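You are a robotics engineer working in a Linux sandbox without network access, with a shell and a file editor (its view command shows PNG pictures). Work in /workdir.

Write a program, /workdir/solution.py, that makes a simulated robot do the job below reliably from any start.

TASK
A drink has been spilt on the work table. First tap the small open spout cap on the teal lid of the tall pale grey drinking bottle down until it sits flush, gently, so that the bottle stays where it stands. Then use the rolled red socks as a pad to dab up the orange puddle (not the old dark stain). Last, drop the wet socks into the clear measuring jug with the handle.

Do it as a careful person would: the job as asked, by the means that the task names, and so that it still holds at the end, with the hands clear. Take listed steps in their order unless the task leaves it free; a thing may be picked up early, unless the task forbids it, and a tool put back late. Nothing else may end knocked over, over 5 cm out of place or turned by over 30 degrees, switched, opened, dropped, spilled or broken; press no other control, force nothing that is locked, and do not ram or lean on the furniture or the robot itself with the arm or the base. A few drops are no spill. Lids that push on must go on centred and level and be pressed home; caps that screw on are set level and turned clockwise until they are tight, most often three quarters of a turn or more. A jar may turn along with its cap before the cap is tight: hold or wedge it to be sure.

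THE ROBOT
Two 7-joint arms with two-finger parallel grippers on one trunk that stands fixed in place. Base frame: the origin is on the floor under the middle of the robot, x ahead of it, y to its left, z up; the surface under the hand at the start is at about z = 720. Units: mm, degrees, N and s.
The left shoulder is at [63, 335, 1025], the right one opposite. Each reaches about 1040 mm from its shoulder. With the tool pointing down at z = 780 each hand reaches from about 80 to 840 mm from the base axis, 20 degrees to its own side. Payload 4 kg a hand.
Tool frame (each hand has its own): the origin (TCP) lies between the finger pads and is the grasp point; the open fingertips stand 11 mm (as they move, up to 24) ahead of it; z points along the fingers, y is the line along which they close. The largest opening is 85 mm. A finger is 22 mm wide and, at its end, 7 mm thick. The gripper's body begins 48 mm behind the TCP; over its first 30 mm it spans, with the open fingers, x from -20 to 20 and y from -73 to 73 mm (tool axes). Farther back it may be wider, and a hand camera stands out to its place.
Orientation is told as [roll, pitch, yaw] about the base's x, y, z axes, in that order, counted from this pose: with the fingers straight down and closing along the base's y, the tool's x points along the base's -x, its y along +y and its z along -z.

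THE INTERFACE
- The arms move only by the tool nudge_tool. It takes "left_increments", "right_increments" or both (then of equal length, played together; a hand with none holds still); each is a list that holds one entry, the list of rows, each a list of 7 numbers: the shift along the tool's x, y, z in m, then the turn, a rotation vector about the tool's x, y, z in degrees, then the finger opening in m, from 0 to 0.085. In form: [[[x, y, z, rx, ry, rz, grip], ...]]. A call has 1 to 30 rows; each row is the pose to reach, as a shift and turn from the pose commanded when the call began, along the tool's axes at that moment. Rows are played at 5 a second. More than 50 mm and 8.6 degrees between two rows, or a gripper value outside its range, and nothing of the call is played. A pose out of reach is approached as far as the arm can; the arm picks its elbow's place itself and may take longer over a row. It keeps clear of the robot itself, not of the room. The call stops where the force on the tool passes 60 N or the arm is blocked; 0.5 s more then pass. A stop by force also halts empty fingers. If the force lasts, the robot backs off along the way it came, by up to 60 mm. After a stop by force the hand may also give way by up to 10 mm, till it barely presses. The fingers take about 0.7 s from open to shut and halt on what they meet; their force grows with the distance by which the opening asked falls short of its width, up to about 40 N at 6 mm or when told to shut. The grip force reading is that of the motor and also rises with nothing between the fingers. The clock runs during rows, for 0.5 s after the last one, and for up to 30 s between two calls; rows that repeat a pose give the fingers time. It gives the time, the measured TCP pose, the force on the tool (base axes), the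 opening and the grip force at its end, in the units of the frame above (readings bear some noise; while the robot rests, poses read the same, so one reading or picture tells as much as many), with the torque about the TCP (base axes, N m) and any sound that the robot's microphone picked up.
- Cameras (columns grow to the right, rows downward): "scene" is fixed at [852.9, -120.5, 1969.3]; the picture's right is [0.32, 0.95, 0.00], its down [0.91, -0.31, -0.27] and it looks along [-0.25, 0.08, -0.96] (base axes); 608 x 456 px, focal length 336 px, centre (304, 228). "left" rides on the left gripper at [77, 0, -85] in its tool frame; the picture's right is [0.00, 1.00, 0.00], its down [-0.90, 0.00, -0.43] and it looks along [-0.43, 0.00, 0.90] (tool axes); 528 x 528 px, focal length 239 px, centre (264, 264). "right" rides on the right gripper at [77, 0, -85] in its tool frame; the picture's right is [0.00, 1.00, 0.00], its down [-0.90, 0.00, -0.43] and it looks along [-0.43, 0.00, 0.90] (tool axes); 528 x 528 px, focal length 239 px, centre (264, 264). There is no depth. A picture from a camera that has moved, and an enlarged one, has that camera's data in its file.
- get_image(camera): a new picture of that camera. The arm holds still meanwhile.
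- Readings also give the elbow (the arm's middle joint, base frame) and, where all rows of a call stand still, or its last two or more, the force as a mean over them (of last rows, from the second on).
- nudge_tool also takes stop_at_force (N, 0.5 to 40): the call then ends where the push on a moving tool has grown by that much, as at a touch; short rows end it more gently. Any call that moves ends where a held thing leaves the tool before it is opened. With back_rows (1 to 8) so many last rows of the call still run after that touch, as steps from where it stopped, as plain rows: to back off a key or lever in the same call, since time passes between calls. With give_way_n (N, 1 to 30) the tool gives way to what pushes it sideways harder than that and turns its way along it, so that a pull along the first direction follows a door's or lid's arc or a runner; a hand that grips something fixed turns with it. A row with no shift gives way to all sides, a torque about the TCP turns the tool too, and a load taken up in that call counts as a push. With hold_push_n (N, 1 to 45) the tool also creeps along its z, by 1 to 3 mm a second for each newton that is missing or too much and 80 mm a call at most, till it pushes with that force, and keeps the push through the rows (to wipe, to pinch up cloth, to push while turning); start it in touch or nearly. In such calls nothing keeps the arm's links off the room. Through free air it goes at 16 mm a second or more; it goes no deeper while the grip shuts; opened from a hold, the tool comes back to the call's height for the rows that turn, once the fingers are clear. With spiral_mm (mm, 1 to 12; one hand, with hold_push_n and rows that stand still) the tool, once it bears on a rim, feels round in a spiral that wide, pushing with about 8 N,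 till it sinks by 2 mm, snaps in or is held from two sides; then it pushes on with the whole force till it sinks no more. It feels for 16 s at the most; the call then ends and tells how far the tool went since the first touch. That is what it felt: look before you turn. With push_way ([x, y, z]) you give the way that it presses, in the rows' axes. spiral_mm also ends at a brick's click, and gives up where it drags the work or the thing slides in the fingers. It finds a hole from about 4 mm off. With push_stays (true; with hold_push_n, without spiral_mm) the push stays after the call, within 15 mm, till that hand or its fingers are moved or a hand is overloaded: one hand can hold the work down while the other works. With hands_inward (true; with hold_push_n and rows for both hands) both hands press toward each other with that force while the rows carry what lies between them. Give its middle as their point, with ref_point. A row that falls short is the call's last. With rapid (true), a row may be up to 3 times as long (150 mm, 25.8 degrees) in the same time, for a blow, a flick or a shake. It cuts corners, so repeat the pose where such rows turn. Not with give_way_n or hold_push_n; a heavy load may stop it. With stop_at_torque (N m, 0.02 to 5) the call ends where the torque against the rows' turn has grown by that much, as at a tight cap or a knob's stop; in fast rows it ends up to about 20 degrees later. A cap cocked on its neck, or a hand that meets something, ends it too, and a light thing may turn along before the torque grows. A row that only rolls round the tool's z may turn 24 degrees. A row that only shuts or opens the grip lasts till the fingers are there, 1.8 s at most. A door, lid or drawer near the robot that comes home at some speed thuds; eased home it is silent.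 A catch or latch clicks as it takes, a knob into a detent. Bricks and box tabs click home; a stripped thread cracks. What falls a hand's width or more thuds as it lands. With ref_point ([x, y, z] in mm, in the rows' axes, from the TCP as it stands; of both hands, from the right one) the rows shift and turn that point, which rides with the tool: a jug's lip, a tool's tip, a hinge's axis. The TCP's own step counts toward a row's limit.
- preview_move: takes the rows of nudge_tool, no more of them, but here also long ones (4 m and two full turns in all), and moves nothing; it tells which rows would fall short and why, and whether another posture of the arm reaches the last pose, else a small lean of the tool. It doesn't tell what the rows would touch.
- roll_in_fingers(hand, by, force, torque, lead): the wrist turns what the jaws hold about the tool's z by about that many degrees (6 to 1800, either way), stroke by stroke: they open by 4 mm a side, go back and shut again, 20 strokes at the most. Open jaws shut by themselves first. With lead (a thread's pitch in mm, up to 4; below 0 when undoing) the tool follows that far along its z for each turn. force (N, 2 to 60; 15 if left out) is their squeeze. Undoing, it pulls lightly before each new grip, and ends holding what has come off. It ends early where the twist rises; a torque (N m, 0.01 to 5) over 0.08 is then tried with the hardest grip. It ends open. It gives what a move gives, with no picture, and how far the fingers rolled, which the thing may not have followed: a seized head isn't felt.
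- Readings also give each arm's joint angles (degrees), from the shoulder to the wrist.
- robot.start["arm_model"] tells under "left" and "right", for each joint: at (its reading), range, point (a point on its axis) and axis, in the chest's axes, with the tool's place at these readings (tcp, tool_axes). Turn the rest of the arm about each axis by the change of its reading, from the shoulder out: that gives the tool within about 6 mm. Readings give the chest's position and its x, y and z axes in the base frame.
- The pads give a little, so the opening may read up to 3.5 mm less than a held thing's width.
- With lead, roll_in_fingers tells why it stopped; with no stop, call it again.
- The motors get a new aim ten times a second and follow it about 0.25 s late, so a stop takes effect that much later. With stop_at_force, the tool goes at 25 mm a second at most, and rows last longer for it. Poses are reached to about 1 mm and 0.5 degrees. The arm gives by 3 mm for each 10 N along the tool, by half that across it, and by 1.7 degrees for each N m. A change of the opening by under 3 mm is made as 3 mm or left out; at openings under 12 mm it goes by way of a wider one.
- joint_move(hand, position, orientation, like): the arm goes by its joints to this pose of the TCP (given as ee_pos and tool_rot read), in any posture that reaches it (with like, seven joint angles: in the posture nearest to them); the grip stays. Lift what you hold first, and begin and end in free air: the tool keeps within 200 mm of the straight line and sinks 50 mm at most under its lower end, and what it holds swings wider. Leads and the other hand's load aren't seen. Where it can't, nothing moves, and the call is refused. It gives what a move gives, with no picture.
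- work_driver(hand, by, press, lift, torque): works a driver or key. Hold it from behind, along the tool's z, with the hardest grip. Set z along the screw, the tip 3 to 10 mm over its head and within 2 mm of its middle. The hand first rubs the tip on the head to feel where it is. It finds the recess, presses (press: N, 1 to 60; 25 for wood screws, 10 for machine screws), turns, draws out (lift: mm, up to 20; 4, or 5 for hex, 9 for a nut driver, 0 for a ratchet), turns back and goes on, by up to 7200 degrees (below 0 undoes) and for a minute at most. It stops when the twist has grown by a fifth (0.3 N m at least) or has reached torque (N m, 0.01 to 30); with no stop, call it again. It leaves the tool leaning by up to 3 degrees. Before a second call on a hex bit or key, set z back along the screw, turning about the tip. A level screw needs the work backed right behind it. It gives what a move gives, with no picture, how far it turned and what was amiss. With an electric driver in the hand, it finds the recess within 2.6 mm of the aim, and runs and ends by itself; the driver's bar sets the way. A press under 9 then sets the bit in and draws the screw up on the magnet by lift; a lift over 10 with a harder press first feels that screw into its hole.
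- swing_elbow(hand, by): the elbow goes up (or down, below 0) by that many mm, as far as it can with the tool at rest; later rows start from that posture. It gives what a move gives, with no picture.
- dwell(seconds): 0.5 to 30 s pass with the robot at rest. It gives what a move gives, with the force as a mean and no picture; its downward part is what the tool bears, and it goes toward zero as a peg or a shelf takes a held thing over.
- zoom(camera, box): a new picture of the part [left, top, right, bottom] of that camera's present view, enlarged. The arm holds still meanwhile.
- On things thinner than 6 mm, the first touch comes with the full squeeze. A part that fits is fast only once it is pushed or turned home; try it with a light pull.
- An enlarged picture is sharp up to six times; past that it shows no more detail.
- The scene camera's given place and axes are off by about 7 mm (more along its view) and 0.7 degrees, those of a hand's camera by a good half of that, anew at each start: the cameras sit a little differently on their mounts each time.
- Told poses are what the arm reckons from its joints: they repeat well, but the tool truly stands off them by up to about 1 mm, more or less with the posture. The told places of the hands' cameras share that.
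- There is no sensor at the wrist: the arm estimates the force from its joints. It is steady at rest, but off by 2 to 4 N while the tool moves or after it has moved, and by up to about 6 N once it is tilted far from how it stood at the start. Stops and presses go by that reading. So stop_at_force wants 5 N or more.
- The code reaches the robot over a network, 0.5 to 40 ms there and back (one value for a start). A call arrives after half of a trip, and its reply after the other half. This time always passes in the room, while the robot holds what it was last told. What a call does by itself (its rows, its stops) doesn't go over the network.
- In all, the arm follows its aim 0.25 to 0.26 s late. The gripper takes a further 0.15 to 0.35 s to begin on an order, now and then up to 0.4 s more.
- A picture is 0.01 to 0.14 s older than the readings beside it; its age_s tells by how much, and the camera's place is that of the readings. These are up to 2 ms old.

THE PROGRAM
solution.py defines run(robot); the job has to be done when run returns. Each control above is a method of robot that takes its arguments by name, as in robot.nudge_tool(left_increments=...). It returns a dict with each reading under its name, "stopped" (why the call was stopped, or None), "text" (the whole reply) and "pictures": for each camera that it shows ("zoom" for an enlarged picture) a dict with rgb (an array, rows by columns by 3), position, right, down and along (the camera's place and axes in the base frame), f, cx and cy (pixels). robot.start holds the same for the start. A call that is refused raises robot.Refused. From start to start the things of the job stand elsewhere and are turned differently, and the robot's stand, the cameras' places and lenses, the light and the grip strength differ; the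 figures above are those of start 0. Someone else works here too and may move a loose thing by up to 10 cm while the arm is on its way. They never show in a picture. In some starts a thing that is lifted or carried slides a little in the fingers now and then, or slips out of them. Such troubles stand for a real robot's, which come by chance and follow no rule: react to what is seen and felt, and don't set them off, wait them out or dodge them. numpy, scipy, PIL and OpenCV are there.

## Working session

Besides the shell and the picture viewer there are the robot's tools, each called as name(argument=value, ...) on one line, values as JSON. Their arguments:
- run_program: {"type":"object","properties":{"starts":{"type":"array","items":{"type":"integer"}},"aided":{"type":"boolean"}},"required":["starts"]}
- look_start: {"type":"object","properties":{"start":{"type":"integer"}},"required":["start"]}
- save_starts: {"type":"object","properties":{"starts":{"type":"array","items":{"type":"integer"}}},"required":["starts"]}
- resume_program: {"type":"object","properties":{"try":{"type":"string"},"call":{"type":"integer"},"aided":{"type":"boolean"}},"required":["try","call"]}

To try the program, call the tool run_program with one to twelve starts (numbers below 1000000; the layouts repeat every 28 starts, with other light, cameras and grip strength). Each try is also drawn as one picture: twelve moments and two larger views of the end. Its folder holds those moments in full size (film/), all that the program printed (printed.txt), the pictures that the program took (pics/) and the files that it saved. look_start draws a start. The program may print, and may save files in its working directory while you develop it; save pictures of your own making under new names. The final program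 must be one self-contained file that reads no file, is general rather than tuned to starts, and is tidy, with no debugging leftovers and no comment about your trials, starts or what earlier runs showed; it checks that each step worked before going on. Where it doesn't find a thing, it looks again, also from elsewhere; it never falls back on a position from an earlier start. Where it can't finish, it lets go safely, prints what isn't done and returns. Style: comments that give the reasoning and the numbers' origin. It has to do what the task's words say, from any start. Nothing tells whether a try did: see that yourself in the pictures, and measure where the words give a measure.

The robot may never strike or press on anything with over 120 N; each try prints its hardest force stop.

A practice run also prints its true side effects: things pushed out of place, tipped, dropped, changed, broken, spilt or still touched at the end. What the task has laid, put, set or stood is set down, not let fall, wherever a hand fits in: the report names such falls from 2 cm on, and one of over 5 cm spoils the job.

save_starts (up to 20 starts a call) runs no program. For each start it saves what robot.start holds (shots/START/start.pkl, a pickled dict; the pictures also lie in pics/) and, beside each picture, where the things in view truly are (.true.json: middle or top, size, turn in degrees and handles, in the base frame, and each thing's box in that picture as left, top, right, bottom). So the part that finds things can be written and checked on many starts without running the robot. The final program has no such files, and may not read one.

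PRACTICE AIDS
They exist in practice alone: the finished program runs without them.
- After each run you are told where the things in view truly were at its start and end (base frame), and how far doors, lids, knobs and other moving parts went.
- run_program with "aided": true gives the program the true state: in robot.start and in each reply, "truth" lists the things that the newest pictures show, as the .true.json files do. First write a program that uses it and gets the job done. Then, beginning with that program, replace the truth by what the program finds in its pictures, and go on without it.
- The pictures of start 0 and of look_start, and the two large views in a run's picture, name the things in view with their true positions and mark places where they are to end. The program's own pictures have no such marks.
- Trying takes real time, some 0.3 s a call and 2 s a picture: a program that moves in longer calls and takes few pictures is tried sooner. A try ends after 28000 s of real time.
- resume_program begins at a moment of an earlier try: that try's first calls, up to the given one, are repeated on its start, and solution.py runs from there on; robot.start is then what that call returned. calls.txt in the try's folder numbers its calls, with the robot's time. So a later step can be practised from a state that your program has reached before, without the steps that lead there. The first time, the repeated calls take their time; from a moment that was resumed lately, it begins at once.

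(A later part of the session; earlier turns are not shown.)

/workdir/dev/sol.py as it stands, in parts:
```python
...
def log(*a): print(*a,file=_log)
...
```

run_program(starts=[14,17,19,20,23,24,25,26,27], aided=true)

```text
start 14: the program ran to its end; ended at 120 s after 80 calls; force stops 0; side effects: none; picture: runs/020_start14/film.png
truly, at the start (base frame, mm): spout cap middle [872.0, -140.0, 1012.0], turned to 80.0 degrees (shut 0.0, open 130.0); rolled socks middle [347.0, 174.0, 750.0], turned -118.0 degrees; measuring jug middle [370.0, 340.0, 792.0], turned 36.0 degrees; pocket skirt middle [388.0, -165.0, 726.0], its own corners [[176.0, 60.0, 690.0], [181.0, -193.0, 658.0], [749.0, -352.0, 730.0], [792.0, -133.0, 741.0]], 100% lying open; spotted skirt middle [456.0, -150.0, 727.0], its own corners [[257.0, 89.0, 721.0], [216.0, -177.0, 721.0], [680.0, -408.0, 729.0], [765.0, -197.0, 732.0]], 100% lying open; maroon skirt middle [406.0, -260.0, 724.0], its own corners [[179.0, -84.0, 685.0], [182.0, -236.0, 673.0], [755.0, -515.0, 726.0], [834.0, -301.0, 726.0]], 100% lying open
truly, at the end (base frame, mm): spout cap middle [910.0, -140.0, 991.0], turned to -0.0 degrees (shut 0.0, open 130.0); rolled socks middle [357.0, 331.0, 756.0], turned -112.0 degrees; measuring jug middle [370.0, 340.0, 792.0], turned 36.0 degrees; carry loop middle [876.0, -140.0, 933.0], turned to -0.0 degrees (shut 0.0, open 130.0); small scrubbing brush middle [580.0, 350.0, 737.0], turned -10.0 degrees; bottle lid middle [910.0, -140.0, 952.0], turned 90.0 degrees; floral skirt middle [570.0, -334.0, 723.0], its own corners [[282.0, -102.0, 721.0], [237.0, -309.0, 721.0], [947.0, -577.0, 721.0], [932.0, -244.0, 721.0]], 100% lying open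; marker pen middle [590.0, 450.0, 729.0], turned -20.0 degrees; maroon skirt middle [406.0, -260.0, 724.0], its own corners [[179.0, -84.0, 685.0], [182.0, -236.0, 673.0], [755.0, -515.0, 726.0], [834.0, -301.0, 726.0]], 100% lying open; jersey skirt middle [610.0, -271.0, 729.0], its own corners [[417.0, -19.0, 721.0], [589.0, -452.0, 727.0], [732.0, -426.0, 723.0], [828.0, -107.0, 721.0]], 100% lying open
truly, parts that move: spout cap turns from 0 (shut) to 130 (open) degrees: 80 at the start, -0 to 80 on the way, -0 at the end; carry loop turns from 0 (shut) to 130 (open) degrees: -0 at the start, -0 to -0 on the way, -0 at the end; house key turns from -50 (shut) to 50 (open) degrees: -0 at the start, -0 to -0 on the way, -0 at the end; door key turns from -50 (shut) to 50 (open) degrees: -0 at the start, -0 to -0 on the way, -0 at the end; leather key strap turns from -25 (shut) to 90 (open) degrees: -0.8 at the start, -0.8 to -0.8 on the way, -0.8 at the end; left temple turns from 0 (shut) to 90 (open) degrees: -0 at the start, -0 to -0 on the way, -0 at the end
Done: the cap is shut, the puddle is dabbed up and the socks are in the jug.

start 17: the program ran to its end; ended at 126 s after 85 calls; force stops 0; side effects: none; picture: runs/020_start17/film.png
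truly, at the start (base frame, mm): spout cap middle [872.0, -190.0, 1012.0], turned to 80.0 degrees (shut 0.0, open 130.0); rolled socks middle [289.0, 157.0, 750.0], turned 32.0 degrees; measuring jug middle [330.0, 389.0, 792.0], turned 33.0 degrees; pocket skirt middle [388.0, -215.0, 726.0], its own corners [[176.0, 10.0, 690.0], [181.0, -243.0, 658.0], [749.0, -402.0, 730.0], [792.0, -183.0, 741.0]], 100% lying open; spotted skirt middle [456.0, -200.0, 727.0], its own corners [[257.0, 39.0, 721.0], [215.0, -227.0, 721.0], [680.0, -458.0, 729.0], [765.0, -247.0, 732.0]], 100% lying open
truly, at the end (base frame, mm): spout cap middle [910.0, -190.0, 991.0], turned to -0.0 degrees (shut 0.0, open 130.0); rolled socks middle [318.0, 381.0, 758.0], turned -24.0 degrees; measuring jug middle [330.0, 389.0, 792.0], turned 33.0 degrees; carry loop middle [876.0, -190.0, 933.0], turned to -0.0 degrees (shut 0.0, open 130.0); bottle lid middle [910.0, -190.0, 952.0], turned 90.0 degrees; small scrubbing brush middle [580.0, 300.0, 737.0], turned -10.0 degrees; marker pen middle [590.0, 400.0, 729.0], turned -20.0 degrees; lint roller middle [485.0, 520.0, 746.0], turned -86.0 degrees; jersey skirt middle [610.0, -321.0, 729.0], its own corners [[417.0, -69.0, 721.0], [589.0, -502.0, 727.0], [732.0, -476.0, 723.0], [828.0, -157.0, 721.0]], 100% lying open; floral skirt middle [570.0, -384.0, 723.0], its own corners [[282.0, -152.0, 721.0], [237.0, -359.0, 721.0], [947.0, -627.0, 721.0], [932.0, -294.0, 721.0]], 100% lying open; maroon skirt middle [406.0, -310.0, 724.0], its own corners [[179.0, -134.0, 685.0], [182.0, -286.0, 673.0], [755.0, -565.0, 726.0], [834.0, -351.0, 726.0]], 100% lying open
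truly, parts that move: spout cap turns from 0 (shut) to 130 (open) degrees: 80 at the start, -0 to 80 on the way, -0 at the end; carry loop turns from 0 (shut) to 130 (open) degrees: -0 at the start, -0 to -0 on the way, -0 at the end; house key turns from -50 (shut) to 50 (open) degrees: -0 at the start, -0 to -0 on the way, -0 at the end; door key turns from -50 (shut) to 50 (open) degrees: -0 at the start, -0 to -0 on the way, -0 at the end; leather key strap turns from -25 (shut) to 90 (open) degrees: -0.8 at the start, -0.8 to -0.8 on the way, -0.8 at the end; left temple turns from 0 (shut) to 90 (open) degrees: -0 at the start, -0 to -0 on the way, -0 at the end
Done: the cap is shut, the puddle is dabbed up and the socks are in the jug.

start 19: the program ran to its end; ended at 138 s after 90 calls; force stops 0; side effects: none; picture: runs/020_start19/film.png
truly, at the start (base frame, mm): spout cap middle [872.0, -190.0, 1012.0], turned to 80.0 degrees (shut 0.0, open 130.0); rolled socks middle [448.0, 210.0, 750.0], turned -4.0 degrees; measuring jug middle [297.0, 551.0, 792.0], turned -20.0 degrees; pocket skirt middle [388.0, -215.0, 726.0], its own corners [[176.0, 10.0, 690.0], [181.0, -243.0, 658.0], [749.0, -402.0, 730.0], [792.0, -183.0, 741.0]], 100% lying open; spotted skirt middle [456.0, -200.0, 727.0], its own corners [[257.0, 39.0, 721.0], [215.0, -227.0, 721.0], [680.0, -458.0, 729.0], [765.0, -247.0, 732.0]], 100% lying open
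truly, at the end (base frame, mm): spout cap middle [910.0, -190.0, 991.0], turned to -0.0 degrees (shut 0.0, open 130.0); rolled socks middle [283.0, 556.0, 755.0], turned -31.0 degrees; measuring jug middle [297.0, 551.0, 792.0], turned -20.0 degrees; carry loop middle [876.0, -190.0, 933.0], turned to -0.0 degrees (shut 0.0, open 130.0); bottle lid middle [910.0, -190.0, 952.0], turned 90.0 degrees; small scrubbing brush middle [580.0, 300.0, 737.0], turned -10.0 degrees; marker pen middle [590.0, 400.0, 729.0], turned -20.0 degrees; lint roller middle [485.0, 520.0, 746.0], turned -86.0 degrees; jersey skirt middle [610.0, -321.0, 729.0], its own corners [[417.0, -69.0, 721.0], [589.0, -502.0, 727.0], [732.0, -476.0, 723.0], [828.0, -157.0, 721.0]], 100% lying open; floral skirt middle [570.0, -384.0, 723.0], its own corners [[282.0, -152.0, 721.0], [237.0, -359.0, 721.0], [947.0, -627.0, 721.0], [932.0, -294.0, 721.0]], 100% lying open; maroon skirt middle [406.0, -310.0, 724.0], its own corners [[179.0, -134.0, 685.0], [182.0, -286.0, 673.0], [755.0, -565.0, 726.0], [834.0, -351.0, 726.0]], 100% lying open
truly, parts that move: spout cap turns from 0 (shut) to 130 (open) degrees: 80 at the start, -0 to 80 on the way, -0 at the end; carry loop turns from 0 (shut) to 130 (open) degrees: -0 at the start, -0 to -0 on the way, -0 at the end; house key turns from -50 (shut) to 50 (open) degrees: -0 at the start, -0 to -0 on the way, -0 at the end; door key turns from -50 (shut) to 50 (open) degrees: -0 at the start, -0 to -0 on the way, -0 at the end; leather key strap turns from -25 (shut) to 90 (open) degrees: -0.8 at the start, -0.8 to -0.8 on the way, -0.8 at the end; left temple turns from 0 (shut) to 90 (open) degrees: -0 at the start, -0 to -0 on the way, -0 at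 the end
Done: the cap is shut, the puddle is dabbed up and the socks are in the jug.

start 20: the program ran to its end; ended at 128 s after 85 calls; force stops 0; side effects: none; picture: runs/020_start20/film.png
truly, at the start (base frame, mm): spout cap middle [872.0, -140.0, 1012.0], turned to 80.0 degrees (shut 0.0, open 130.0); rolled socks middle [228.0, 147.0, 750.0], turned 93.0 degrees; measuring jug middle [276.0, 338.0, 792.0], turned 15.0 degrees; pocket skirt middle [388.0, -165.0, 726.0], its own corners [[176.0, 60.0, 690.0], [181.0, -193.0, 658.0], [749.0, -352.0, 730.0], [792.0, -133.0, 741.0]], 100% lying open; spotted skirt middle [456.0, -150.0, 727.0], its own corners [[257.0, 89.0, 721.0], [216.0, -177.0, 721.0], [680.0, -408.0, 729.0], [765.0, -197.0, 732.0]], 100% lying open
truly, at the end (base frame, mm): spout cap middle [911.0, -140.0, 991.0], turned to -0.0 degrees (shut 0.0, open 130.0); rolled socks middle [263.0, 334.0, 759.0], turned 149.0 degrees; measuring jug middle [277.0, 338.0, 792.0], turned 15.0 degrees; carry loop middle [876.0, -140.0, 933.0], turned to -0.0 degrees (shut 0.0, open 130.0); small scrubbing brush middle [580.0, 350.0, 737.0], turned -10.0 degrees; bottle lid middle [910.0, -140.0, 952.0], turned 90.0 degrees; floral skirt middle [570.0, -334.0, 723.0], its own corners [[282.0, -102.0, 721.0], [237.0, -309.0, 721.0], [947.0, -577.0, 721.0], [932.0, -244.0, 721.0]], 100% lying open; maroon skirt middle [406.0, -260.0, 724.0], its own corners [[179.0, -84.0, 685.0], [182.0, -236.0, 673.0], [755.0, -515.0, 726.0], [834.0, -301.0, 726.0]], 100% lying open; marker pen middle [590.0, 450.0, 729.0], turned -20.0 degrees; jersey skirt middle [610.0, -271.0, 729.0], its own corners [[417.0, -19.0, 721.0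], [589.0, -452.0, 727.0], [732.0, -426.0, 723.0], [828.0, -107.0, 721.0]], 100% lying open
truly, parts that move: spout cap turns from 0 (shut) to 130 (open) degrees: 80 at the start, -0 to 80 on the way, -0 at the end; carry loop turns from 0 (shut) to 130 (open) degrees: -0 at the start, -0 to -0 on the way, -0 at the end; house key turns from -50 (shut) to 50 (open) degrees: -0 at the start, -0 to -0 on the way, -0 at the end; door key turns from -50 (shut) to 50 (open) degrees: -0 at the start, -0 to -0 on the way, -0 at the end; leather key strap turns from -25 (shut) to 90 (open) degrees: -0.8 at the start, -0.8 to -0.8 on the way, -0.8 at the end; left temple turns from 0 (shut) to 90 (open) degrees: -0 at the start, -0 to -0 on the way, -0 at the end
Done: the cap is shut, the puddle is dabbed up and the socks are in the jug.

start 23: the program ran to its end; ended at 134 s after 95 calls; force stops 0; side effects: none; picture: runs/020_start23/film.png
truly, at the start (base frame, mm): spout cap middle [922.0, -190.0, 1012.0], turned to 80.0 degrees (shut 0.0, open 130.0); rolled socks middle [298.0, 177.0, 750.0], turned -43.0 degrees; measuring jug middle [387.0, 394.0, 792.0], turned -101.0 degrees
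truly, at the end (base frame, mm): spout cap middle [960.0, -190.0, 991.0], turned to -0.0 degrees (shut 0.0, open 130.0); rolled socks middle [390.0, 408.0, 759.0], turned -24.0 degrees; measuring jug middle [387.0, 393.0, 792.0], turned -101.0 degrees; small scrubbing brush middle [630.0, 300.0, 737.0], turned -10.0 degrees; carry loop middle [926.0, -190.0, 933.0], turned to -0.0 degrees (shut 0.0, open 130.0); lint roller middle [535.0, 520.0, 746.0], turned -86.0 degrees; maroon skirt middle [456.0, -310.0, 724.0], its own corners [[229.0, -134.0, 685.0], [232.0, -286.0, 673.0], [805.0, -565.0, 726.0], [884.0, -351.0, 726.0]], 100% lying open; bottle lid middle [960.0, -190.0, 952.0], turned 90.0 degrees; jersey skirt middle [660.0, -321.0, 729.0], its own corners [[467.0, -69.0, 721.0], [639.0, -502.0, 727.0], [782.0, -476.0, 723.0], [878.0, -157.0, 721.0]], 100% lying open; marker pen middle [640.0, 400.0, 729.0], turned -20.0 degrees; floral skirt middle [620.0, -384.0, 723.0], its own corners [[332.0, -152.0, 721.0], [287.0, -359.0, 721.0], [997.0, -627.0, 721.0], [982.0, -294.0, 721.0]], 100% lying open
truly, parts that move: spout cap turns from 0 (shut) to 130 (open) degrees: 80 at the start, -0 to 80 on the way, -0 at the end; carry loop turns from 0 (shut) to 130 (open) degrees: -0 at the start, -0 to -0 on the way, -0 at the end; house key turns from -50 (shut) to 50 (open) degrees: -0 at the start, -0 to -0 on the way, -0 at the end; door key turns from -50 (shut) to 50 (open) degrees: -0 at the start, -0 to -0 on the way, -0 at the end; leather key strap turns from -25 (shut) to 90 (open) degrees: -0.8 at the start, -0.8 to -0.8 on the way, -0.8 at the end; left temple turns from 0 (shut) to 90 (open) degrees: -0 at the start, -0 to -0 on the way, -0 at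 the end
Done: the cap is shut, the puddle is dabbed up and the socks are in the jug.

start 24: the program ran to its end; ended at 131 s after 86 calls; force stops 0; side effects: none; picture: runs/020_start24/film.png
truly, at the start (base frame, mm): spout cap middle [922.0, -190.0, 1012.0], turned to 80.0 degrees (shut 0.0, open 130.0); rolled socks middle [434.0, 98.0, 750.0], turned -74.0 degrees; measuring jug middle [369.0, 556.0, 792.0], turned -13.0 degrees
truly, at the end (base frame, mm): spout cap middle [960.0, -190.0, 991.0], turned to -0.0 degrees (shut 0.0, open 130.0); rolled socks middle [355.0, 559.0, 758.0], turned -29.0 degrees; measuring jug middle [369.0, 555.0, 792.0], turned -13.0 degrees; small scrubbing brush middle [630.0, 300.0, 737.0], turned -10.0 degrees; carry loop middle [926.0, -190.0, 933.0], turned to -0.0 degrees (shut 0.0, open 130.0); lint roller middle [535.0, 520.0, 746.0], turned -86.0 degrees; maroon skirt middle [456.0, -310.0, 724.0], its own corners [[229.0, -134.0, 685.0], [232.0, -286.0, 673.0], [805.0, -565.0, 726.0], [884.0, -351.0, 726.0]], 100% lying open; bottle lid middle [960.0, -190.0, 952.0], turned 90.0 degrees; jersey skirt middle [660.0, -321.0, 729.0], its own corners [[467.0, -69.0, 721.0], [639.0, -502.0, 727.0], [782.0, -476.0, 723.0], [878.0, -157.0, 721.0]], 100% lying open; marker pen middle [640.0, 400.0, 729.0], turned -20.0 degrees; floral skirt middle [620.0, -384.0, 723.0], its own corners [[332.0, -152.0, 721.0], [287.0, -359.0, 721.0], [997.0, -627.0, 721.0], [982.0, -294.0, 721.0]], 100% lying open
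truly, parts that move: spout cap turns from 0 (shut) to 130 (open) degrees: 80 at the start, -0 to 80 on the way, -0 at the end; carry loop turns from 0 (shut) to 130 (open) degrees: -0 at the start, -0 to -0 on the way, -0 at the end; house key turns from -50 (shut) to 50 (open) degrees: -0 at the start, -0 to -0 on the way, -0 at the end; door key turns from -50 (shut) to 50 (open) degrees: -0 at the start, -0 to -0 on the way, -0 at the end; leather key strap turns from -25 (shut) to 90 (open) degrees: -0.8 at the start, -0.8 to -0.8 on the way, -0.8 at the end; left temple turns from 0 (shut) to 90 (open) degrees: -0 at the start, -0 to -0 on the way, -0 at the end
Done: the cap is shut, the puddle is dabbed up and the socks are in the jug.

start 25: the program ran to its end; ended at 129 s after 86 calls; force stops 0; side effects: none; picture: runs/020_start25/film.png
truly, at the start (base frame, mm): spout cap middle [872.0, -190.0, 1012.0], turned to 80.0 degrees (shut 0.0, open 130.0); rolled socks middle [389.0, 152.0, 750.0], turned -63.0 degrees; measuring jug middle [292.0, 431.0, 792.0], turned 134.0 degrees; pocket skirt middle [388.0, -215.0, 726.0], its own corners [[176.0, 10.0, 690.0], [182.0, -243.0, 658.0], [749.0, -402.0, 730.0], [792.0, -183.0, 741.0]], 100% lying open
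truly, at the end (base frame, mm): spout cap middle [910.0, -190.0, 991.0], turned to -0.0 degrees (shut 0.0, open 130.0); rolled socks middle [302.0, 421.0, 759.0], turned -33.0 degrees; measuring jug middle [292.0, 431.0, 792.0], turned 134.0 degrees; carry loop middle [876.0, -190.0, 933.0], turned to -0.0 degrees (shut 0.0, open 130.0); bottle lid middle [910.0, -190.0, 952.0], turned 90.0 degrees; small scrubbing brush middle [580.0, 300.0, 737.0], turned -10.0 degrees; marker pen middle [590.0, 400.0, 729.0], turned -20.0 degrees; lint roller middle [485.0, 520.0, 746.0], turned -86.0 degrees; jersey skirt middle [610.0, -321.0, 729.0], its own corners [[417.0, -69.0, 721.0], [589.0, -502.0, 727.0], [732.0, -476.0, 723.0], [828.0, -157.0, 721.0]], 100% lying open; floral skirt middle [570.0, -384.0, 723.0], its own corners [[282.0, -152.0, 721.0], [237.0, -359.0, 721.0], [947.0, -627.0, 721.0], [932.0, -294.0, 721.0]], 100% lying open; maroon skirt middle [406.0, -310.0, 724.0], its own corners [[179.0, -134.0, 685.0], [182.0, -286.0, 673.0], [755.0, -565.0, 726.0], [834.0, -351.0, 726.0]], 100% lying open
truly, parts that move: spout cap turns from 0 (shut) to 130 (open) degrees: 80 at the start, -0 to 80 on the way, -0 at the end; carry loop turns from 0 (shut) to 130 (open) degrees: -0 at the start, -0 to -0 on the way, -0 at the end; house key turns from -50 (shut) to 50 (open) degrees: -0 at the start, -0 to -0 on the way, -0 at the end; door key turns from -50 (shut) to 50 (open) degrees: -0 at the start, -0 to -0 on the way, -0 at the end; leather key strap turns from -25 (shut) to 90 (open) degrees: -0.8 at the start, -0.8 to -0.8 on the way, -0.8 at the end; left temple turns from 0 (shut) to 90 (open) degrees: -0 at the start, -0 to -0 on the way, -0 at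 the end
Done: the cap is shut, the puddle is dabbed up and the socks are in the jug.

start 26: the program ran to its end; ended at 146 s after 97 calls; force stops 0; side effects: none; picture: runs/020_start26/film.png
truly, at the start (base frame, mm): spout cap middle [872.0, -140.0, 1012.0], turned to 80.0 degrees (shut 0.0, open 130.0); rolled socks middle [296.0, 150.0, 750.0], turned 108.0 degrees; measuring jug middle [320.0, 502.0, 792.0], turned -77.0 degrees; pocket skirt middle [388.0, -165.0, 726.0], its own corners [[176.0, 60.0, 690.0], [181.0, -193.0, 658.0], [749.0, -352.0, 730.0], [792.0, -133.0, 741.0]], 100% lying open; spotted skirt middle [456.0, -150.0, 727.0], its own corners [[257.0, 89.0, 721.0], [216.0, -177.0, 721.0], [680.0, -408.0, 729.0], [765.0, -197.0, 732.0]], 100% lying open
truly, at the end (base frame, mm): spout cap middle [910.0, -140.0, 991.0], turned to -0.0 degrees (shut 0.0, open 130.0); rolled socks middle [317.0, 516.0, 760.0], turned 149.0 degrees; measuring jug middle [320.0, 502.0, 792.0], turned -77.0 degrees; carry loop middle [876.0, -140.0, 933.0], turned to -0.0 degrees (shut 0.0, open 130.0); small scrubbing brush middle [580.0, 350.0, 737.0], turned -10.0 degrees; bottle lid middle [910.0, -140.0, 952.0], turned 90.0 degrees; floral skirt middle [570.0, -334.0, 723.0], its own corners [[282.0, -102.0, 721.0], [237.0, -309.0, 721.0], [947.0, -577.0, 721.0], [932.0, -244.0, 721.0]], 100% lying open; maroon skirt middle [406.0, -260.0, 724.0], its own corners [[179.0, -84.0, 685.0], [182.0, -236.0, 673.0], [755.0, -515.0, 726.0], [834.0, -301.0, 726.0]], 100% lying open; marker pen middle [590.0, 450.0, 729.0], turned -20.0 degrees; jersey skirt middle [610.0, -271.0, 729.0], its own corners [[417.0, -19.0, 721.0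], [589.0, -452.0, 727.0], [732.0, -426.0, 723.0], [828.0, -107.0, 721.0]], 100% lying open
truly, parts that move: spout cap turns from 0 (shut) to 130 (open) degrees: 80 at the start, -0 to 80 on the way, -0 at the end; carry loop turns from 0 (shut) to 130 (open) degrees: -0 at the start, -0 to -0 on the way, -0 at the end; house key turns from -50 (shut) to 50 (open) degrees: -0 at the start, -0 to -0 on the way, -0 at the end; door key turns from -50 (shut) to 50 (open) degrees: -0 at the start, -0 to -0 on the way, -0 at the end; leather key strap turns from -25 (shut) to 90 (open) degrees: -0.8 at the start, -0.8 to -0.8 on the way, -0.8 at the end; left temple turns from 0 (shut) to 90 (open) degrees: -0 at the start, -0 to -0 on the way, -0 at the end
Done: the cap is shut, the puddle is dabbed up and the socks are in the jug.

start 27: the program ran to its end; ended at 132 s after 89 calls; force stops 0; side effects: none; picture: runs/020_start27/film.png
truly, at the start (base frame, mm): spout cap middle [872.0, -140.0, 1012.0], turned to 80.0 degrees (shut 0.0, open 130.0); rolled socks middle [296.0, 235.0, 750.0], turned -159.0 degrees; measuring jug middle [330.0, 458.0, 792.0], turned 4.0 degrees; pocket skirt middle [388.0, -165.0, 726.0], its own corners [[176.0, 60.0, 690.0], [181.0, -193.0, 658.0], [749.0, -352.0, 730.0], [792.0, -133.0, 741.0]], 100% lying open; spotted skirt middle [456.0, -150.0, 727.0], its own corners [[257.0, 89.0, 721.0], [216.0, -177.0, 721.0], [680.0, -408.0, 729.0], [765.0, -196.0, 732.0]], 100% lying open
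truly, at the end (base frame, mm): spout cap middle [911.0, -140.0, 991.0], turned to -0.0 degrees (shut 0.0, open 130.0); rolled socks middle [314.0, 457.0, 754.0], turned 152.0 degrees; measuring jug middle [330.0, 458.0, 792.0], turned 4.0 degrees; carry loop middle [876.0, -140.0, 933.0], turned to -0.0 degrees (shut 0.0, open 130.0); small scrubbing brush middle [580.0, 350.0, 737.0], turned -10.0 degrees; bottle lid middle [910.0, -140.0, 952.0], turned 90.0 degrees; floral skirt middle [571.0, -334.0, 723.0], its own corners [[282.0, -101.0, 721.0], [237.0, -309.0, 721.0], [947.0, -576.0, 721.0], [932.0, -244.0, 721.0]], 100% lying open; marker pen middle [590.0, 450.0, 729.0], turned -20.0 degrees; maroon skirt middle [406.0, -260.0, 724.0], its own corners [[179.0, -84.0, 685.0], [182.0, -236.0, 673.0], [755.0, -515.0, 726.0], [834.0, -301.0, 726.0]], 100% lying open; jersey skirt middle [610.0, -271.0, 729.0], its own corners [[417.0, -19.0, 721.0], [589.0, -452.0, 727.0], [732.0, -426.0, 723.0], [828.0, -107.0, 721.0]], 100% lying open
truly, parts that move: spout cap turns from 0 (shut) to 130 (open) degrees: 80 at the start, -0 to 80 on the way, -0 at the end; carry loop turns from 0 (shut) to 130 (open) degrees: -0 at the start, -0 to -0 on the way, -0 at the end; house key turns from -50 (shut) to 50 (open) degrees: -0 at the start, -0 to -0 on the way, -0 at the end; door key turns from -50 (shut) to 50 (open) degrees: -0 at the start, -0 to -0 on the way, -0 at the end; leather key strap turns from -25 (shut) to 90 (open) degrees: -0.8 at the start, -0.8 to -0.8 on the way, -0.8 at the end; left temple turns from 0 (shut) to 90 (open) degrees: -0 at the start, -0 to -0 on the way, -0 at the end
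Done: the cap is shut, the puddle is dabbed up and the socks are in the jug.
```

```bash
cd /workdir && cat > dev/sum.sh <<'E'
for d in "$@"; do echo -n "== ${d##*_} "; grep -E '^# (wet|jug \[|pose|still|offset|refused)|out of reach|blocked|thud|left the|leaves' $d/log.txt | sed -E 's/^# wet ([0-9]+).*/w\1/; s/^# jug \[.*\] ([0-9.]+) .*/j\1/; s/^# pose \[[^,]*,[^,]*,[^,]*, (.*)\] [-0-9.]+ /p[\1]/; s/([0-9]{2}|,|\[|-)([0-9]?)\.[0-9]+/\1\2/g; s/, /,/g; s/# //; s/^[0-9]+ [lr] .* q \[[^]]*\]//' | cut -c1-70 | tr '\n' ' ' | cut -c1-600; echo -n ' W'; grep -oE ' w [0-9]+' $d/log.txt | awk '{w=$2; if(w-l>3||l-w>3){printf " %d",w;l=w}}'; echo -n ' Fmax '; grep -oE 'F \[[^]]*\]' $d/log.txt | tr -d 'F[],' | awk '{f=sqrt($1*$1+$2*$2+$3*$3); if(f>m)m=f}END{printf "%.0f\n",m}'; done
E
sh dev/sum.sh runs/020_*
```

```text
== start14 still [1,3.2,0.6] still [2,-0,-3] j0.78 p[0,0.0,61]39 p[0,0.0,59]36 p[0,0.0,60]77 w48643 w0 w0 j0.46 j0.31 offset [-1,-1] 
 W 85 40 63 Fmax 9
== start17 still [0,0.8,0.0] still [1,-1,-3] j0.82 p[0,0.0,211]104 p[0,0.0,213]92 p[0,0.0,150]123 w62398 w0 w0 j0.46 j0.41 offset [-0,2.3]   heard: thud 
 W 85 39 63 Fmax 6
== start19 still [1,0.1,-0] still [1,-3,-3] j0.81 p[0,0.0,174]237 p[0,0.0,174]239 p[0,0.0,180]286 p[0,0.0,177]286 p[0,0.0,150]296 w51581 w0 w0 j0.49 j0.35 offset [-0,0.0]   heard: thud 
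 W 85 40 64 Fmax 10
== start20 still [-0,1.8,-0] still [0,-1,-1] j0.82 p[0,0.0,92]79 p[0,0.0,93]73 p[0,0.0,150]78 w53946 w0 w0 j0.49 j0.38 offset [-0,0.8] 
 W 85 40 64 Fmax 8
== start23 still [-1,0.4,-1] still [0,-2,-4] j0.81 p[0,0.0,137]77 p[0,0.0,138]73 p[0,0.0,139]130 p[0,0.0,139]132   stopped in row 4 (left hand): the held thing left the tool; the comm p[0,0.0,150]121 w55029 w132 w0 w0 j0.47 j0.43 offset [-0,1.8] 
 W 85 41 64 Fmax 6
== start24 still [-1,-0,-0] still [-0,-3,-3] j0.81 p[0,0.0,105]361 p[0,0.0,105]360 p[0,0.0,150]299 w56255 w0 w0 j0.48 j0.35 offset [0,-0] 
 W 85 45 38 64 Fmax 9
== start25 still [2,0.3,0.5] still [2,-2,-2] j0.81 p[0,0.0,114]161 p[0,0.0,116]159   stopped in row 2 (left hand): the held thing left the tool; the comm p[0,0.0,150]163 w43916 w0 w0 j0.49 j0.35 offset [0,1.5] 
 W 85 47 39 64 Fmax 6
== start26 still [-2,2.0,-0] still [-2,-1,-3] j0.8 p[0,0.0,105]205 p[0,0.0,107]204 p[0,0.0,150]166 w51842 w0 w0   heard: thud | stopped in row 11 (left hand): the held thing left the p[0,-12,149]39 p[0,-12,149]40 j0.44 j0.44 offset [-1,0.6]   heard: thud 
 W 85 45 18 0 85 46 42 64 Fmax 9
== start27 still [1,1.8,-0] still [3,-1,-3] j0.8 p[0,0.0,199]83 p[0,0.0,201]80 p[0,0.0,165]154 w61364 w0 w0 j0.47 j0.41 offset [9,-1] 
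 W 85 38 64 Fmax 13
```

```bash
cd /workdir && wc -l dev/main.py && sed -n 1,380p dev/main.py
```

```text
1038 dev/main.py
"""Shut the bottle's spout cap, dab up the puddle with the socks, drop them in the jug.

The right hand shuts the cap, the left hand handles the socks. Every thing is
found by its colour or its edges and by a small model of its shape, and is
looked at once more just before it is touched, as it may have been moved.
Units are mm, degrees and N. A pose is [x, y, z, roll, pitch, yaw] (base frame).
"""
from collections import namedtuple

import cv2
import numpy as np
from scipy.optimize import least_squares
from scipy.spatial.transform import Rotation

# The robot and the table, from the robot's description.
TABLE = 720.0
SHOULDER = {"left": np.array([63.0, 335.0, 1025.0]), "right": np.array([63.0, -335.0, 1025.0])}
WRIST_BACK = 310.0            # the wrist joint lies this far behind the TCP
WRIST_REACH = (250.0, 725.0)  # shoulder to wrist, just inside the elbow's range
CAMERA_OUT = 77.0             # the hand camera's place along the tool's x
TIP_AHEAD = 24.0              # shut fingertips, ahead of the TCP
TIP_HALF = 11.0               # half a finger's width
OPEN = 85.0

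# The things' sizes, measured in close pictures. Heights are over the table.
LID_PROFILE = ((43, 196), (43, 230), (41, 244), (34, 252), (18, 259))  # radius, height
HINGE = np.array([-31.0, 0.0, 259.0])  # from the bottle's foot; x is the way the cap shuts
CAP_TOP = 25.0                # the cap's outer face, over its hinge
ROLL_LENGTH, ROLL_RADIUS = 82.0, 26.0
JUG_RIM, JUG_RADIUS = 145.0, 59.0
JUG_FLOOR, JUG_FLOOR_RADIUS = 5.0, 48.0
JUG_HANDLE, JUG_HANDLE_OUT = 128.0, 102.0

Bottle = namedtuple("Bottle", "xy heading angle")  # heading: the way the cap shuts
Socks = namedtuple("Socks", "centre yaw upright")
Jug = namedtuple("Jug", "xy handle")               # handle: its direction, degrees


class Failed(Exception):
    """A step cannot be done."""


class Slipped(Exception):
    """The socks are no longer in the fingers."""


# ---------------------------------------------------------------- geometry

def unit(degrees):
    """Level unit vector(s) in the given direction(s)."""
    angle = np.radians(degrees)
    return np.stack([np.cos(angle), np.sin(angle)], -1)


def bearing(vector):
    return float(np.degrees(np.arctan2(vector[1], vector[0])))


def wrap(degrees):
    return (degrees + 180.0) % 360.0 - 180.0


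def distance(a, b):
    """Level distance between two places."""
    return float(np.hypot(a[0] - b[0], a[1] - b[1]))


def turn(roll=0.0, pitch=0.0, yaw=0.0):
    return Rotation.from_euler("xyz", [roll, pitch, yaw], degrees=True).as_matrix()


def tool_axes(pose):
    """The tool's axes, as columns."""
    return turn(*pose[3:]) @ np.diag([-1.0, 1.0, -1.0])


def ring(radius, height, squareness=2.0):
    """A level ring of points; a squareness over 2 makes it a rounded square."""
    way = unit(np.arange(0, 360, 15))
    way /= (np.abs(way) ** squareness).sum(1, keepdims=True) ** (1 / squareness)
    return np.column_stack([radius * way, np.full(len(way), height)])


def block(*spans):
    """Points at most 12 mm apart that fill a box, given by its x, y and z spans."""
    axes = [np.linspace(low, high, int((high - low) / 12) + 2) for low, high in spans]
    return np.stack(np.meshgrid(*axes), -1).reshape(-1, 3)


LID = np.vstack([ring(radius, height) for radius, height in LID_PROFILE])
SPOUT = np.vstack([ring(10, 250), ring(10, 268)])
CAP = np.vstack([ring(28.5, -3, 2.7), ring(29, 10, 2.7), ring(27, 21, 2.7),
                 ring(4, CAP_TOP)]) + [31, 0, 0]
CAP_TAB = block((55, 67), (-8, 8), (1, 6))
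ROLL = np.vstack([ring(ROLL_RADIUS, end * ROLL_LENGTH / 2, 2.5) for end in (-1, 1)])[:, ::-1]
# The hand in tool axes: fingers, their links, the body, the camera, a held roll.
HAND = np.vstack([block((-11, 11), (-56, 56), (-20, 20)), block((-20, 20), (-73, 73), (-80, -20)),
                  block((-45, 45), (-45, 45), (-170, -80)), block((45, 100), (-25, 25), (-115, -60)),
                  block((-42, 42), (-22, 22), (-15, 30))])


# ---------------------------------------------------------------- pictures

class View:
    """A picture together with its camera."""

    def __init__(self, picture):
        self.rgb = np.ascontiguousarray(picture["rgb"], np.uint8)
        self.position = np.array(picture["position"], float)
        self.axes = np.array([picture["right"], picture["down"], picture["along"]], float)
        self.f = float(picture["f"])
        self.centre = np.array([picture["cx"], picture["cy"]], float) - 0.5
        self.size = np.array(self.rgb.shape[1::-1])

    def pixels(self, points, shift=0.0):
        """Where points show; shift displaces the camera along its own axes."""
        local = (np.asarray(points, float) - self.position) @ self.axes.T - shift
        return self.centre + self.f * local[..., :2] / np.maximum(local[..., 2:], 1.0)

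    def on_level(self, pixels, z):
        """The x, y at which the pixels' rays meet the height z."""
        rays = ((np.asarray(pixels, float) - self.centre) / self.f) @ self.axes[:2] + self.axes[2]
        fall = np.minimum(rays[..., 2:], -1e-3)
        return self.position[:2] + rays[..., :2] * (z - self.position[2]) / fall

    def scale(self, point):
        """mm per pixel at a point."""
        return max(float((point - self.position) @ self.axes[2]), 1.0) / self.f

    def inside(self, pixels, margin=2):
        return ((pixels >= margin) & (pixels < self.size - margin)).all(-1)

    def hsv(self):
        """Hue (degrees, 0 is red), saturation and value (0 to 1), with the grain smoothed."""
        smooth = cv2.GaussianBlur(self.rgb.astype(np.float32) / 255, (0, 0), 0.8)
        hue, saturation, value = cv2.split(cv2.cvtColor(smooth, cv2.COLOR_RGB2HSV))
        return wrap(hue), saturation, value


def teal(view):
    """The lid has a third more green than red; in shade it turns olive, yet keeps some lead."""
    red, green, blue = cv2.split(np.log(cv2.GaussianBlur(view.rgb.astype(np.float32), (0, 0), 1) + 8))
    return (green - red + 0.4 * np.minimum(green - blue, 0.15) > 0.1) & (green - blue > -0.2)


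def red(view):
    """The socks: hue about 0, saturation over 0.55, less where a lamp pales them. Wood is yellower."""
    hue, saturation, value = view.hsv()
    return (hue > -20) & (hue < 10) & (saturation > np.where(value > 0.55, 0.25, 0.42)) & (value > 0.1)


def orange(view, least_saturation):
    """The drink: hue about 28, saturation about 0.6. The table is yellower and under 0.35."""
    hue, saturation, value = view.hsv()
    return (hue > 16) & (hue < 39) & (saturation > least_saturation) & (value > 0.35)


def disc(width):
    return cv2.getStructuringElement(cv2.MORPH_ELLIPSE, (int(width) | 1,) * 2)


def outlines(mask, thinnest=1):
    """Outlines of a mask's patches, without parts thinner than so many pixels."""
    mask = cv2.morphologyEx(mask.astype(np.uint8), cv2.MORPH_OPEN, disc(thinnest))
    found, _ = cv2.findContours(mask, cv2.RETR_EXTERNAL, cv2.CHAIN_APPROX_NONE)
    return [outline[:, 0].astype(float) for outline in found if len(outline) >= 12]


Patch = namedtuple("Patch", "outline xy area length width")


def patches(view, mask, z, thinnest=1):
    """A mask's patches, each with the place and size it would have at the height z."""
    found = []
    for outline in outlines(mask, thinnest):
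        shape = view.on_level(outline, z).astype(np.float32)
        middle, sides, _ = cv2.minAreaRect(shape)
        found.append(Patch(outline, np.array(middle), cv2.contourArea(shape), max(sides), min(sides)))
    return found


def thinned(view, outline):
    """About 100 points of an outline, none from the picture's border."""
    outline = outline[view.inside(outline)]
    return outline[::max(1, len(outline) // 100)]


def outline_gaps(view, parts, outline, shift=0.0):
    """How far (mm) each outline point lies outside the silhouette of some convex parts."""
    gaps = []
    for part in parts:
        pixels = view.pixels(part, shift)
        hull = pixels[cv2.convexHull(pixels.astype(np.float32), returnPoints=False)[:, 0]]
        edges = np.roll(hull, -1, 0) - hull
        normals = edges[:, ::-1] * [1, -1] / (np.linalg.norm(edges, axis=1, keepdims=True) + 1e-9)
        gaps.append((outline @ normals.T - (hull * normals).sum(1)).max(1))
    # Outline pixels lie half a pixel inside the true edge.
    return (np.min(gaps, 0) + 0.5) * view.scale(parts[0].mean(0))


def overlap(view, parts, outline, shift=0.0):
    """Shared over joint area of a patch and the silhouette of some convex parts."""
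    seen, drawn = np.zeros((2, *view.rgb.shape[:2]), np.uint8)
    cv2.fillPoly(seen, [outline.astype(np.int32)], 1)
    for part in parts:
        pixels = np.clip(view.pixels(part, shift), -5000, 5000)
        cv2.fillConvexPoly(drawn, cv2.convexHull(np.round(pixels).astype(np.int32)), 1)
    return (seen & drawn).sum() / max((seen | drawn).sum(), 1)


def fit(gaps, guesses, spreads):
    """The parameters, searched from each guess, that best close the outline gaps.

    Gaps of many mm (shade, glare, something in front) count for little. The
    spreads say how far each parameter is expected to lie from its guess.
    """
    spreads = np.array(spreads, float)

    def solve(guess, softness):
        def residuals(change):
            gap = gaps(guess + change * spreads) / softness
            return np.r_[0.5 * np.sign(gap) * np.sqrt(np.log1p(gap ** 2)), change]
        return residuals

    results = []
    for guess in np.array(guesses, float):
        change = np.zeros(len(guess))
        for softness in (8.0, 1.5):
            result = least_squares(solve(guess, softness), change, x_scale="jac", max_nfev=15)
            change = result.x
        results.append((result.cost, guess + change * spreads))
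    return min(results, key=lambda result: result[0])[1]


# ---------------------------------------------------------------- finding the bottle

LID_LEVEL = TABLE + 255.0  # the middle of the lid together with its cap


def bottle_parts(x, y, heading, angle):
    swing = turn(pitch=-angle).T
    parts = (LID, SPOUT, CAP @ swing + HINGE, CAP_TAB @ swing + HINGE)
    place = turn(yaw=heading).T
    return [part @ place + [x, y, TABLE] for part in parts]


def lid_places(view):
    """Places of teal patches that are about as wide as the lid, the fullest first."""
    found = []
    for patch in patches(view, teal(view), LID_LEVEL, 3):
        scale = view.scale(np.r_[patch.xy, LID_LEVEL])
        across = np.sqrt(cv2.contourArea(patch.outline.astype(np.float32))) * scale
        if 45 < across < 150 and distance(patch.xy, SHOULDER["right"]) < 1150:
            found.append((abs(across - 85), patch.xy))
    return [xy for _, xy in sorted(found, key=lambda entry: entry[0])]


def fit_bottle(views, near, known=None):
    """The bottle as close views of one hand camera show it, or None if they show none."""
    seen = []
    for view in views:
        # Parts under 7 mm thick are left out: that is the carry loop.
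        found = outlines(teal(view), 7 / view.scale(np.r_[near, LID_LEVEL]))
        if not found:
            return None
        # Shade can cut the cap off the lid, so all large patches count.
        largest = max(len(outline) for outline in found)
        found = [outline for outline in found if len(outline) > largest / 2]
        seen.append((view, found, thinned(view, np.vstack(found))))

    def gaps(p):
        parts = bottle_parts(*p[:4])
        return np.concatenate([outline_gaps(view, parts, points, p[4:]) for view, _, points in seen])

    # The camera's own shift is fitted too: it is some 4 mm off, and more along its view.
    if known is None:
        guesses = [[*near, heading, 80, 0, 0, 0] for heading in range(0, 360, 60)]
        p = fit(gaps, guesses, [100, 100, 200, 100, 4, 4, 8])
    else:
        guesses = [[*near, known.heading, angle, 0, 0, 0] for angle in (5, 45, 85)]
        p = fit(gaps, guesses, [100, 100, 3, 100, 4, 4, 8])
    parts = bottle_parts(*p[:4])
    match = min(sum(overlap(view, parts, outline, p[4:]) for outline in found) for view, found, _ in seen)
    close = np.mean(np.abs(gaps(p)) < 2.5)
    note("bottle", p, match, close)
    if match < 0.6 or close < 0.55:
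        return None
    return Bottle(p[:2], wrap(p[2]), p[3])


# ---------------------------------------------------------------- finding the socks

def roll_parts(x, y, z, yaw, tilt=0.0):
    return [ROLL @ turn(pitch=tilt, yaw=yaw).T + [x, y, z]]


def fit_socks(view, patch):
    """The roll that explains a red patch, lying or on its end, and how well it does."""
    points = thinned(view, patch.outline)
    results = []
    for tilt, height in ((0, ROLL_RADIUS + 2), (90, ROLL_LENGTH / 2)):
        level = TABLE + height
        xy = view.on_level(patch.outline.mean(0), level)
        p = fit(lambda p: outline_gaps(view, roll_parts(*p, tilt), points),
                [[*xy, level, yaw] for yaw in ((0,) if tilt else (0, 60, 120))], [50, 50, 2, 200])
        match = overlap(view, roll_parts(*p, tilt), patch.outline)
        results.append((match, Socks(p[:3], p[3] % 180, tilt > 0)))
    return max(results, key=lambda result: result[0])


def find_socks(view, near=None):
    """The red patch that has the roll's size and shape, or None."""
    results = []
    for patch in patches(view, red(view), TABLE + ROLL_RADIUS, 3):
        if (1800 < patch.area < 12000 and patch.width > 38 and patch.length < 160
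                and distance(patch.xy, SHOULDER["left"]) < 800
                and view.inside(patch.outline).mean() > 0.9
                and (near is None or distance(patch.xy, near) < 250)):
            results.append(fit_socks(view, patch))
    note("socks", results)
    match, socks = max(results, key=lambda result: result[0], default=(0, None))
    return socks if match > 0.78 else None


def held_socks(view, pose):
    """The held roll's middle in tool axes; where the picture doesn't tell, the TCP."""
    axes = tool_axes(pose)
    between = view.pixels(pose[:3])
    found = [outline for outline in outlines(red(view), 5) if len(outline) > 150]
    if not found:
        return np.zeros(3)
    outline = max(found, key=lambda o: cv2.pointPolygonTest(o.astype(np.float32), tuple(between), True))
    points = thinned(view, outline)

    def parts(p):
        # The fingers squash the roll, so its width is fitted as well.
        roll = (ROLL * [1, p[4], 1]) @ turn(pitch=p[3]).T + p[:3]
        return [roll @ axes.T + pose[:3]]

    p = fit(lambda p: outline_gaps(view, parts(p), points),
            [[0, 0, out, tilt, 0.6] for out in (10, 35) for tilt in (0, -45, 45, 90)], [20, 4, 25, 40, 0.3])
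    match = overlap(view, parts(p), outline)
    note("held", p, match)
    return p[:3] if match > 0.8 else np.zeros(3)


# ---------------------------------------------------------------- finding the puddle

def find_puddle(views):
    """The puddle's place and radius, or None.

    It is a compact, deeply orange patch on bare table (wooden things are
    paler), and being flat it shows at the same place from every side.
    """
    sightings = []
    for view in views:
        saturation = view.hsv()[1]
        found = []
        for patch in patches(view, orange(view, 0.48), TABLE):
            # The hull takes in a lamp's white reflection.
            hull = cv2.convexHull(patch.outline.astype(np.int32))
            area = cv2.contourArea(view.on_level(hull[:, 0], TABLE).astype(np.float32))
            if not (1200 < area < 20000 and patch.length < 1.8 * patch.width and patch.area > 0.45 * area
                    and distance(patch.xy, SHOULDER["left"]) < 750):
                continue
            around = np.c_[patch.xy + (patch.length / 2 + 15) * unit(np.arange(0, 360, 10)), np.full(36, TABLE)]
            around = view.pixels(around)
            around = np.round(around[view.inside(around)]).astype(int)
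            bare = np.sum(saturation[around[:, 1], around[:, 0]] < 0.42) / 36
            if bare > 0.6:
                found.append(patch)
        sightings.append(found)
    note("puddles", [[(p.xy, p.area, p.length, p.width) for p in found] for found in sightings])
    best, most = None, 1
    for patch in sum(sightings, []):
        agreeing = sum(any(distance(other.xy, patch.xy) < 30 and abs(other.length - patch.length) < 20
                           for other in found) for found in sightings)
        if agreeing > most:
            best, most = patch, agreeing
    return None if best is None else (best.xy, best.length / 2)
```

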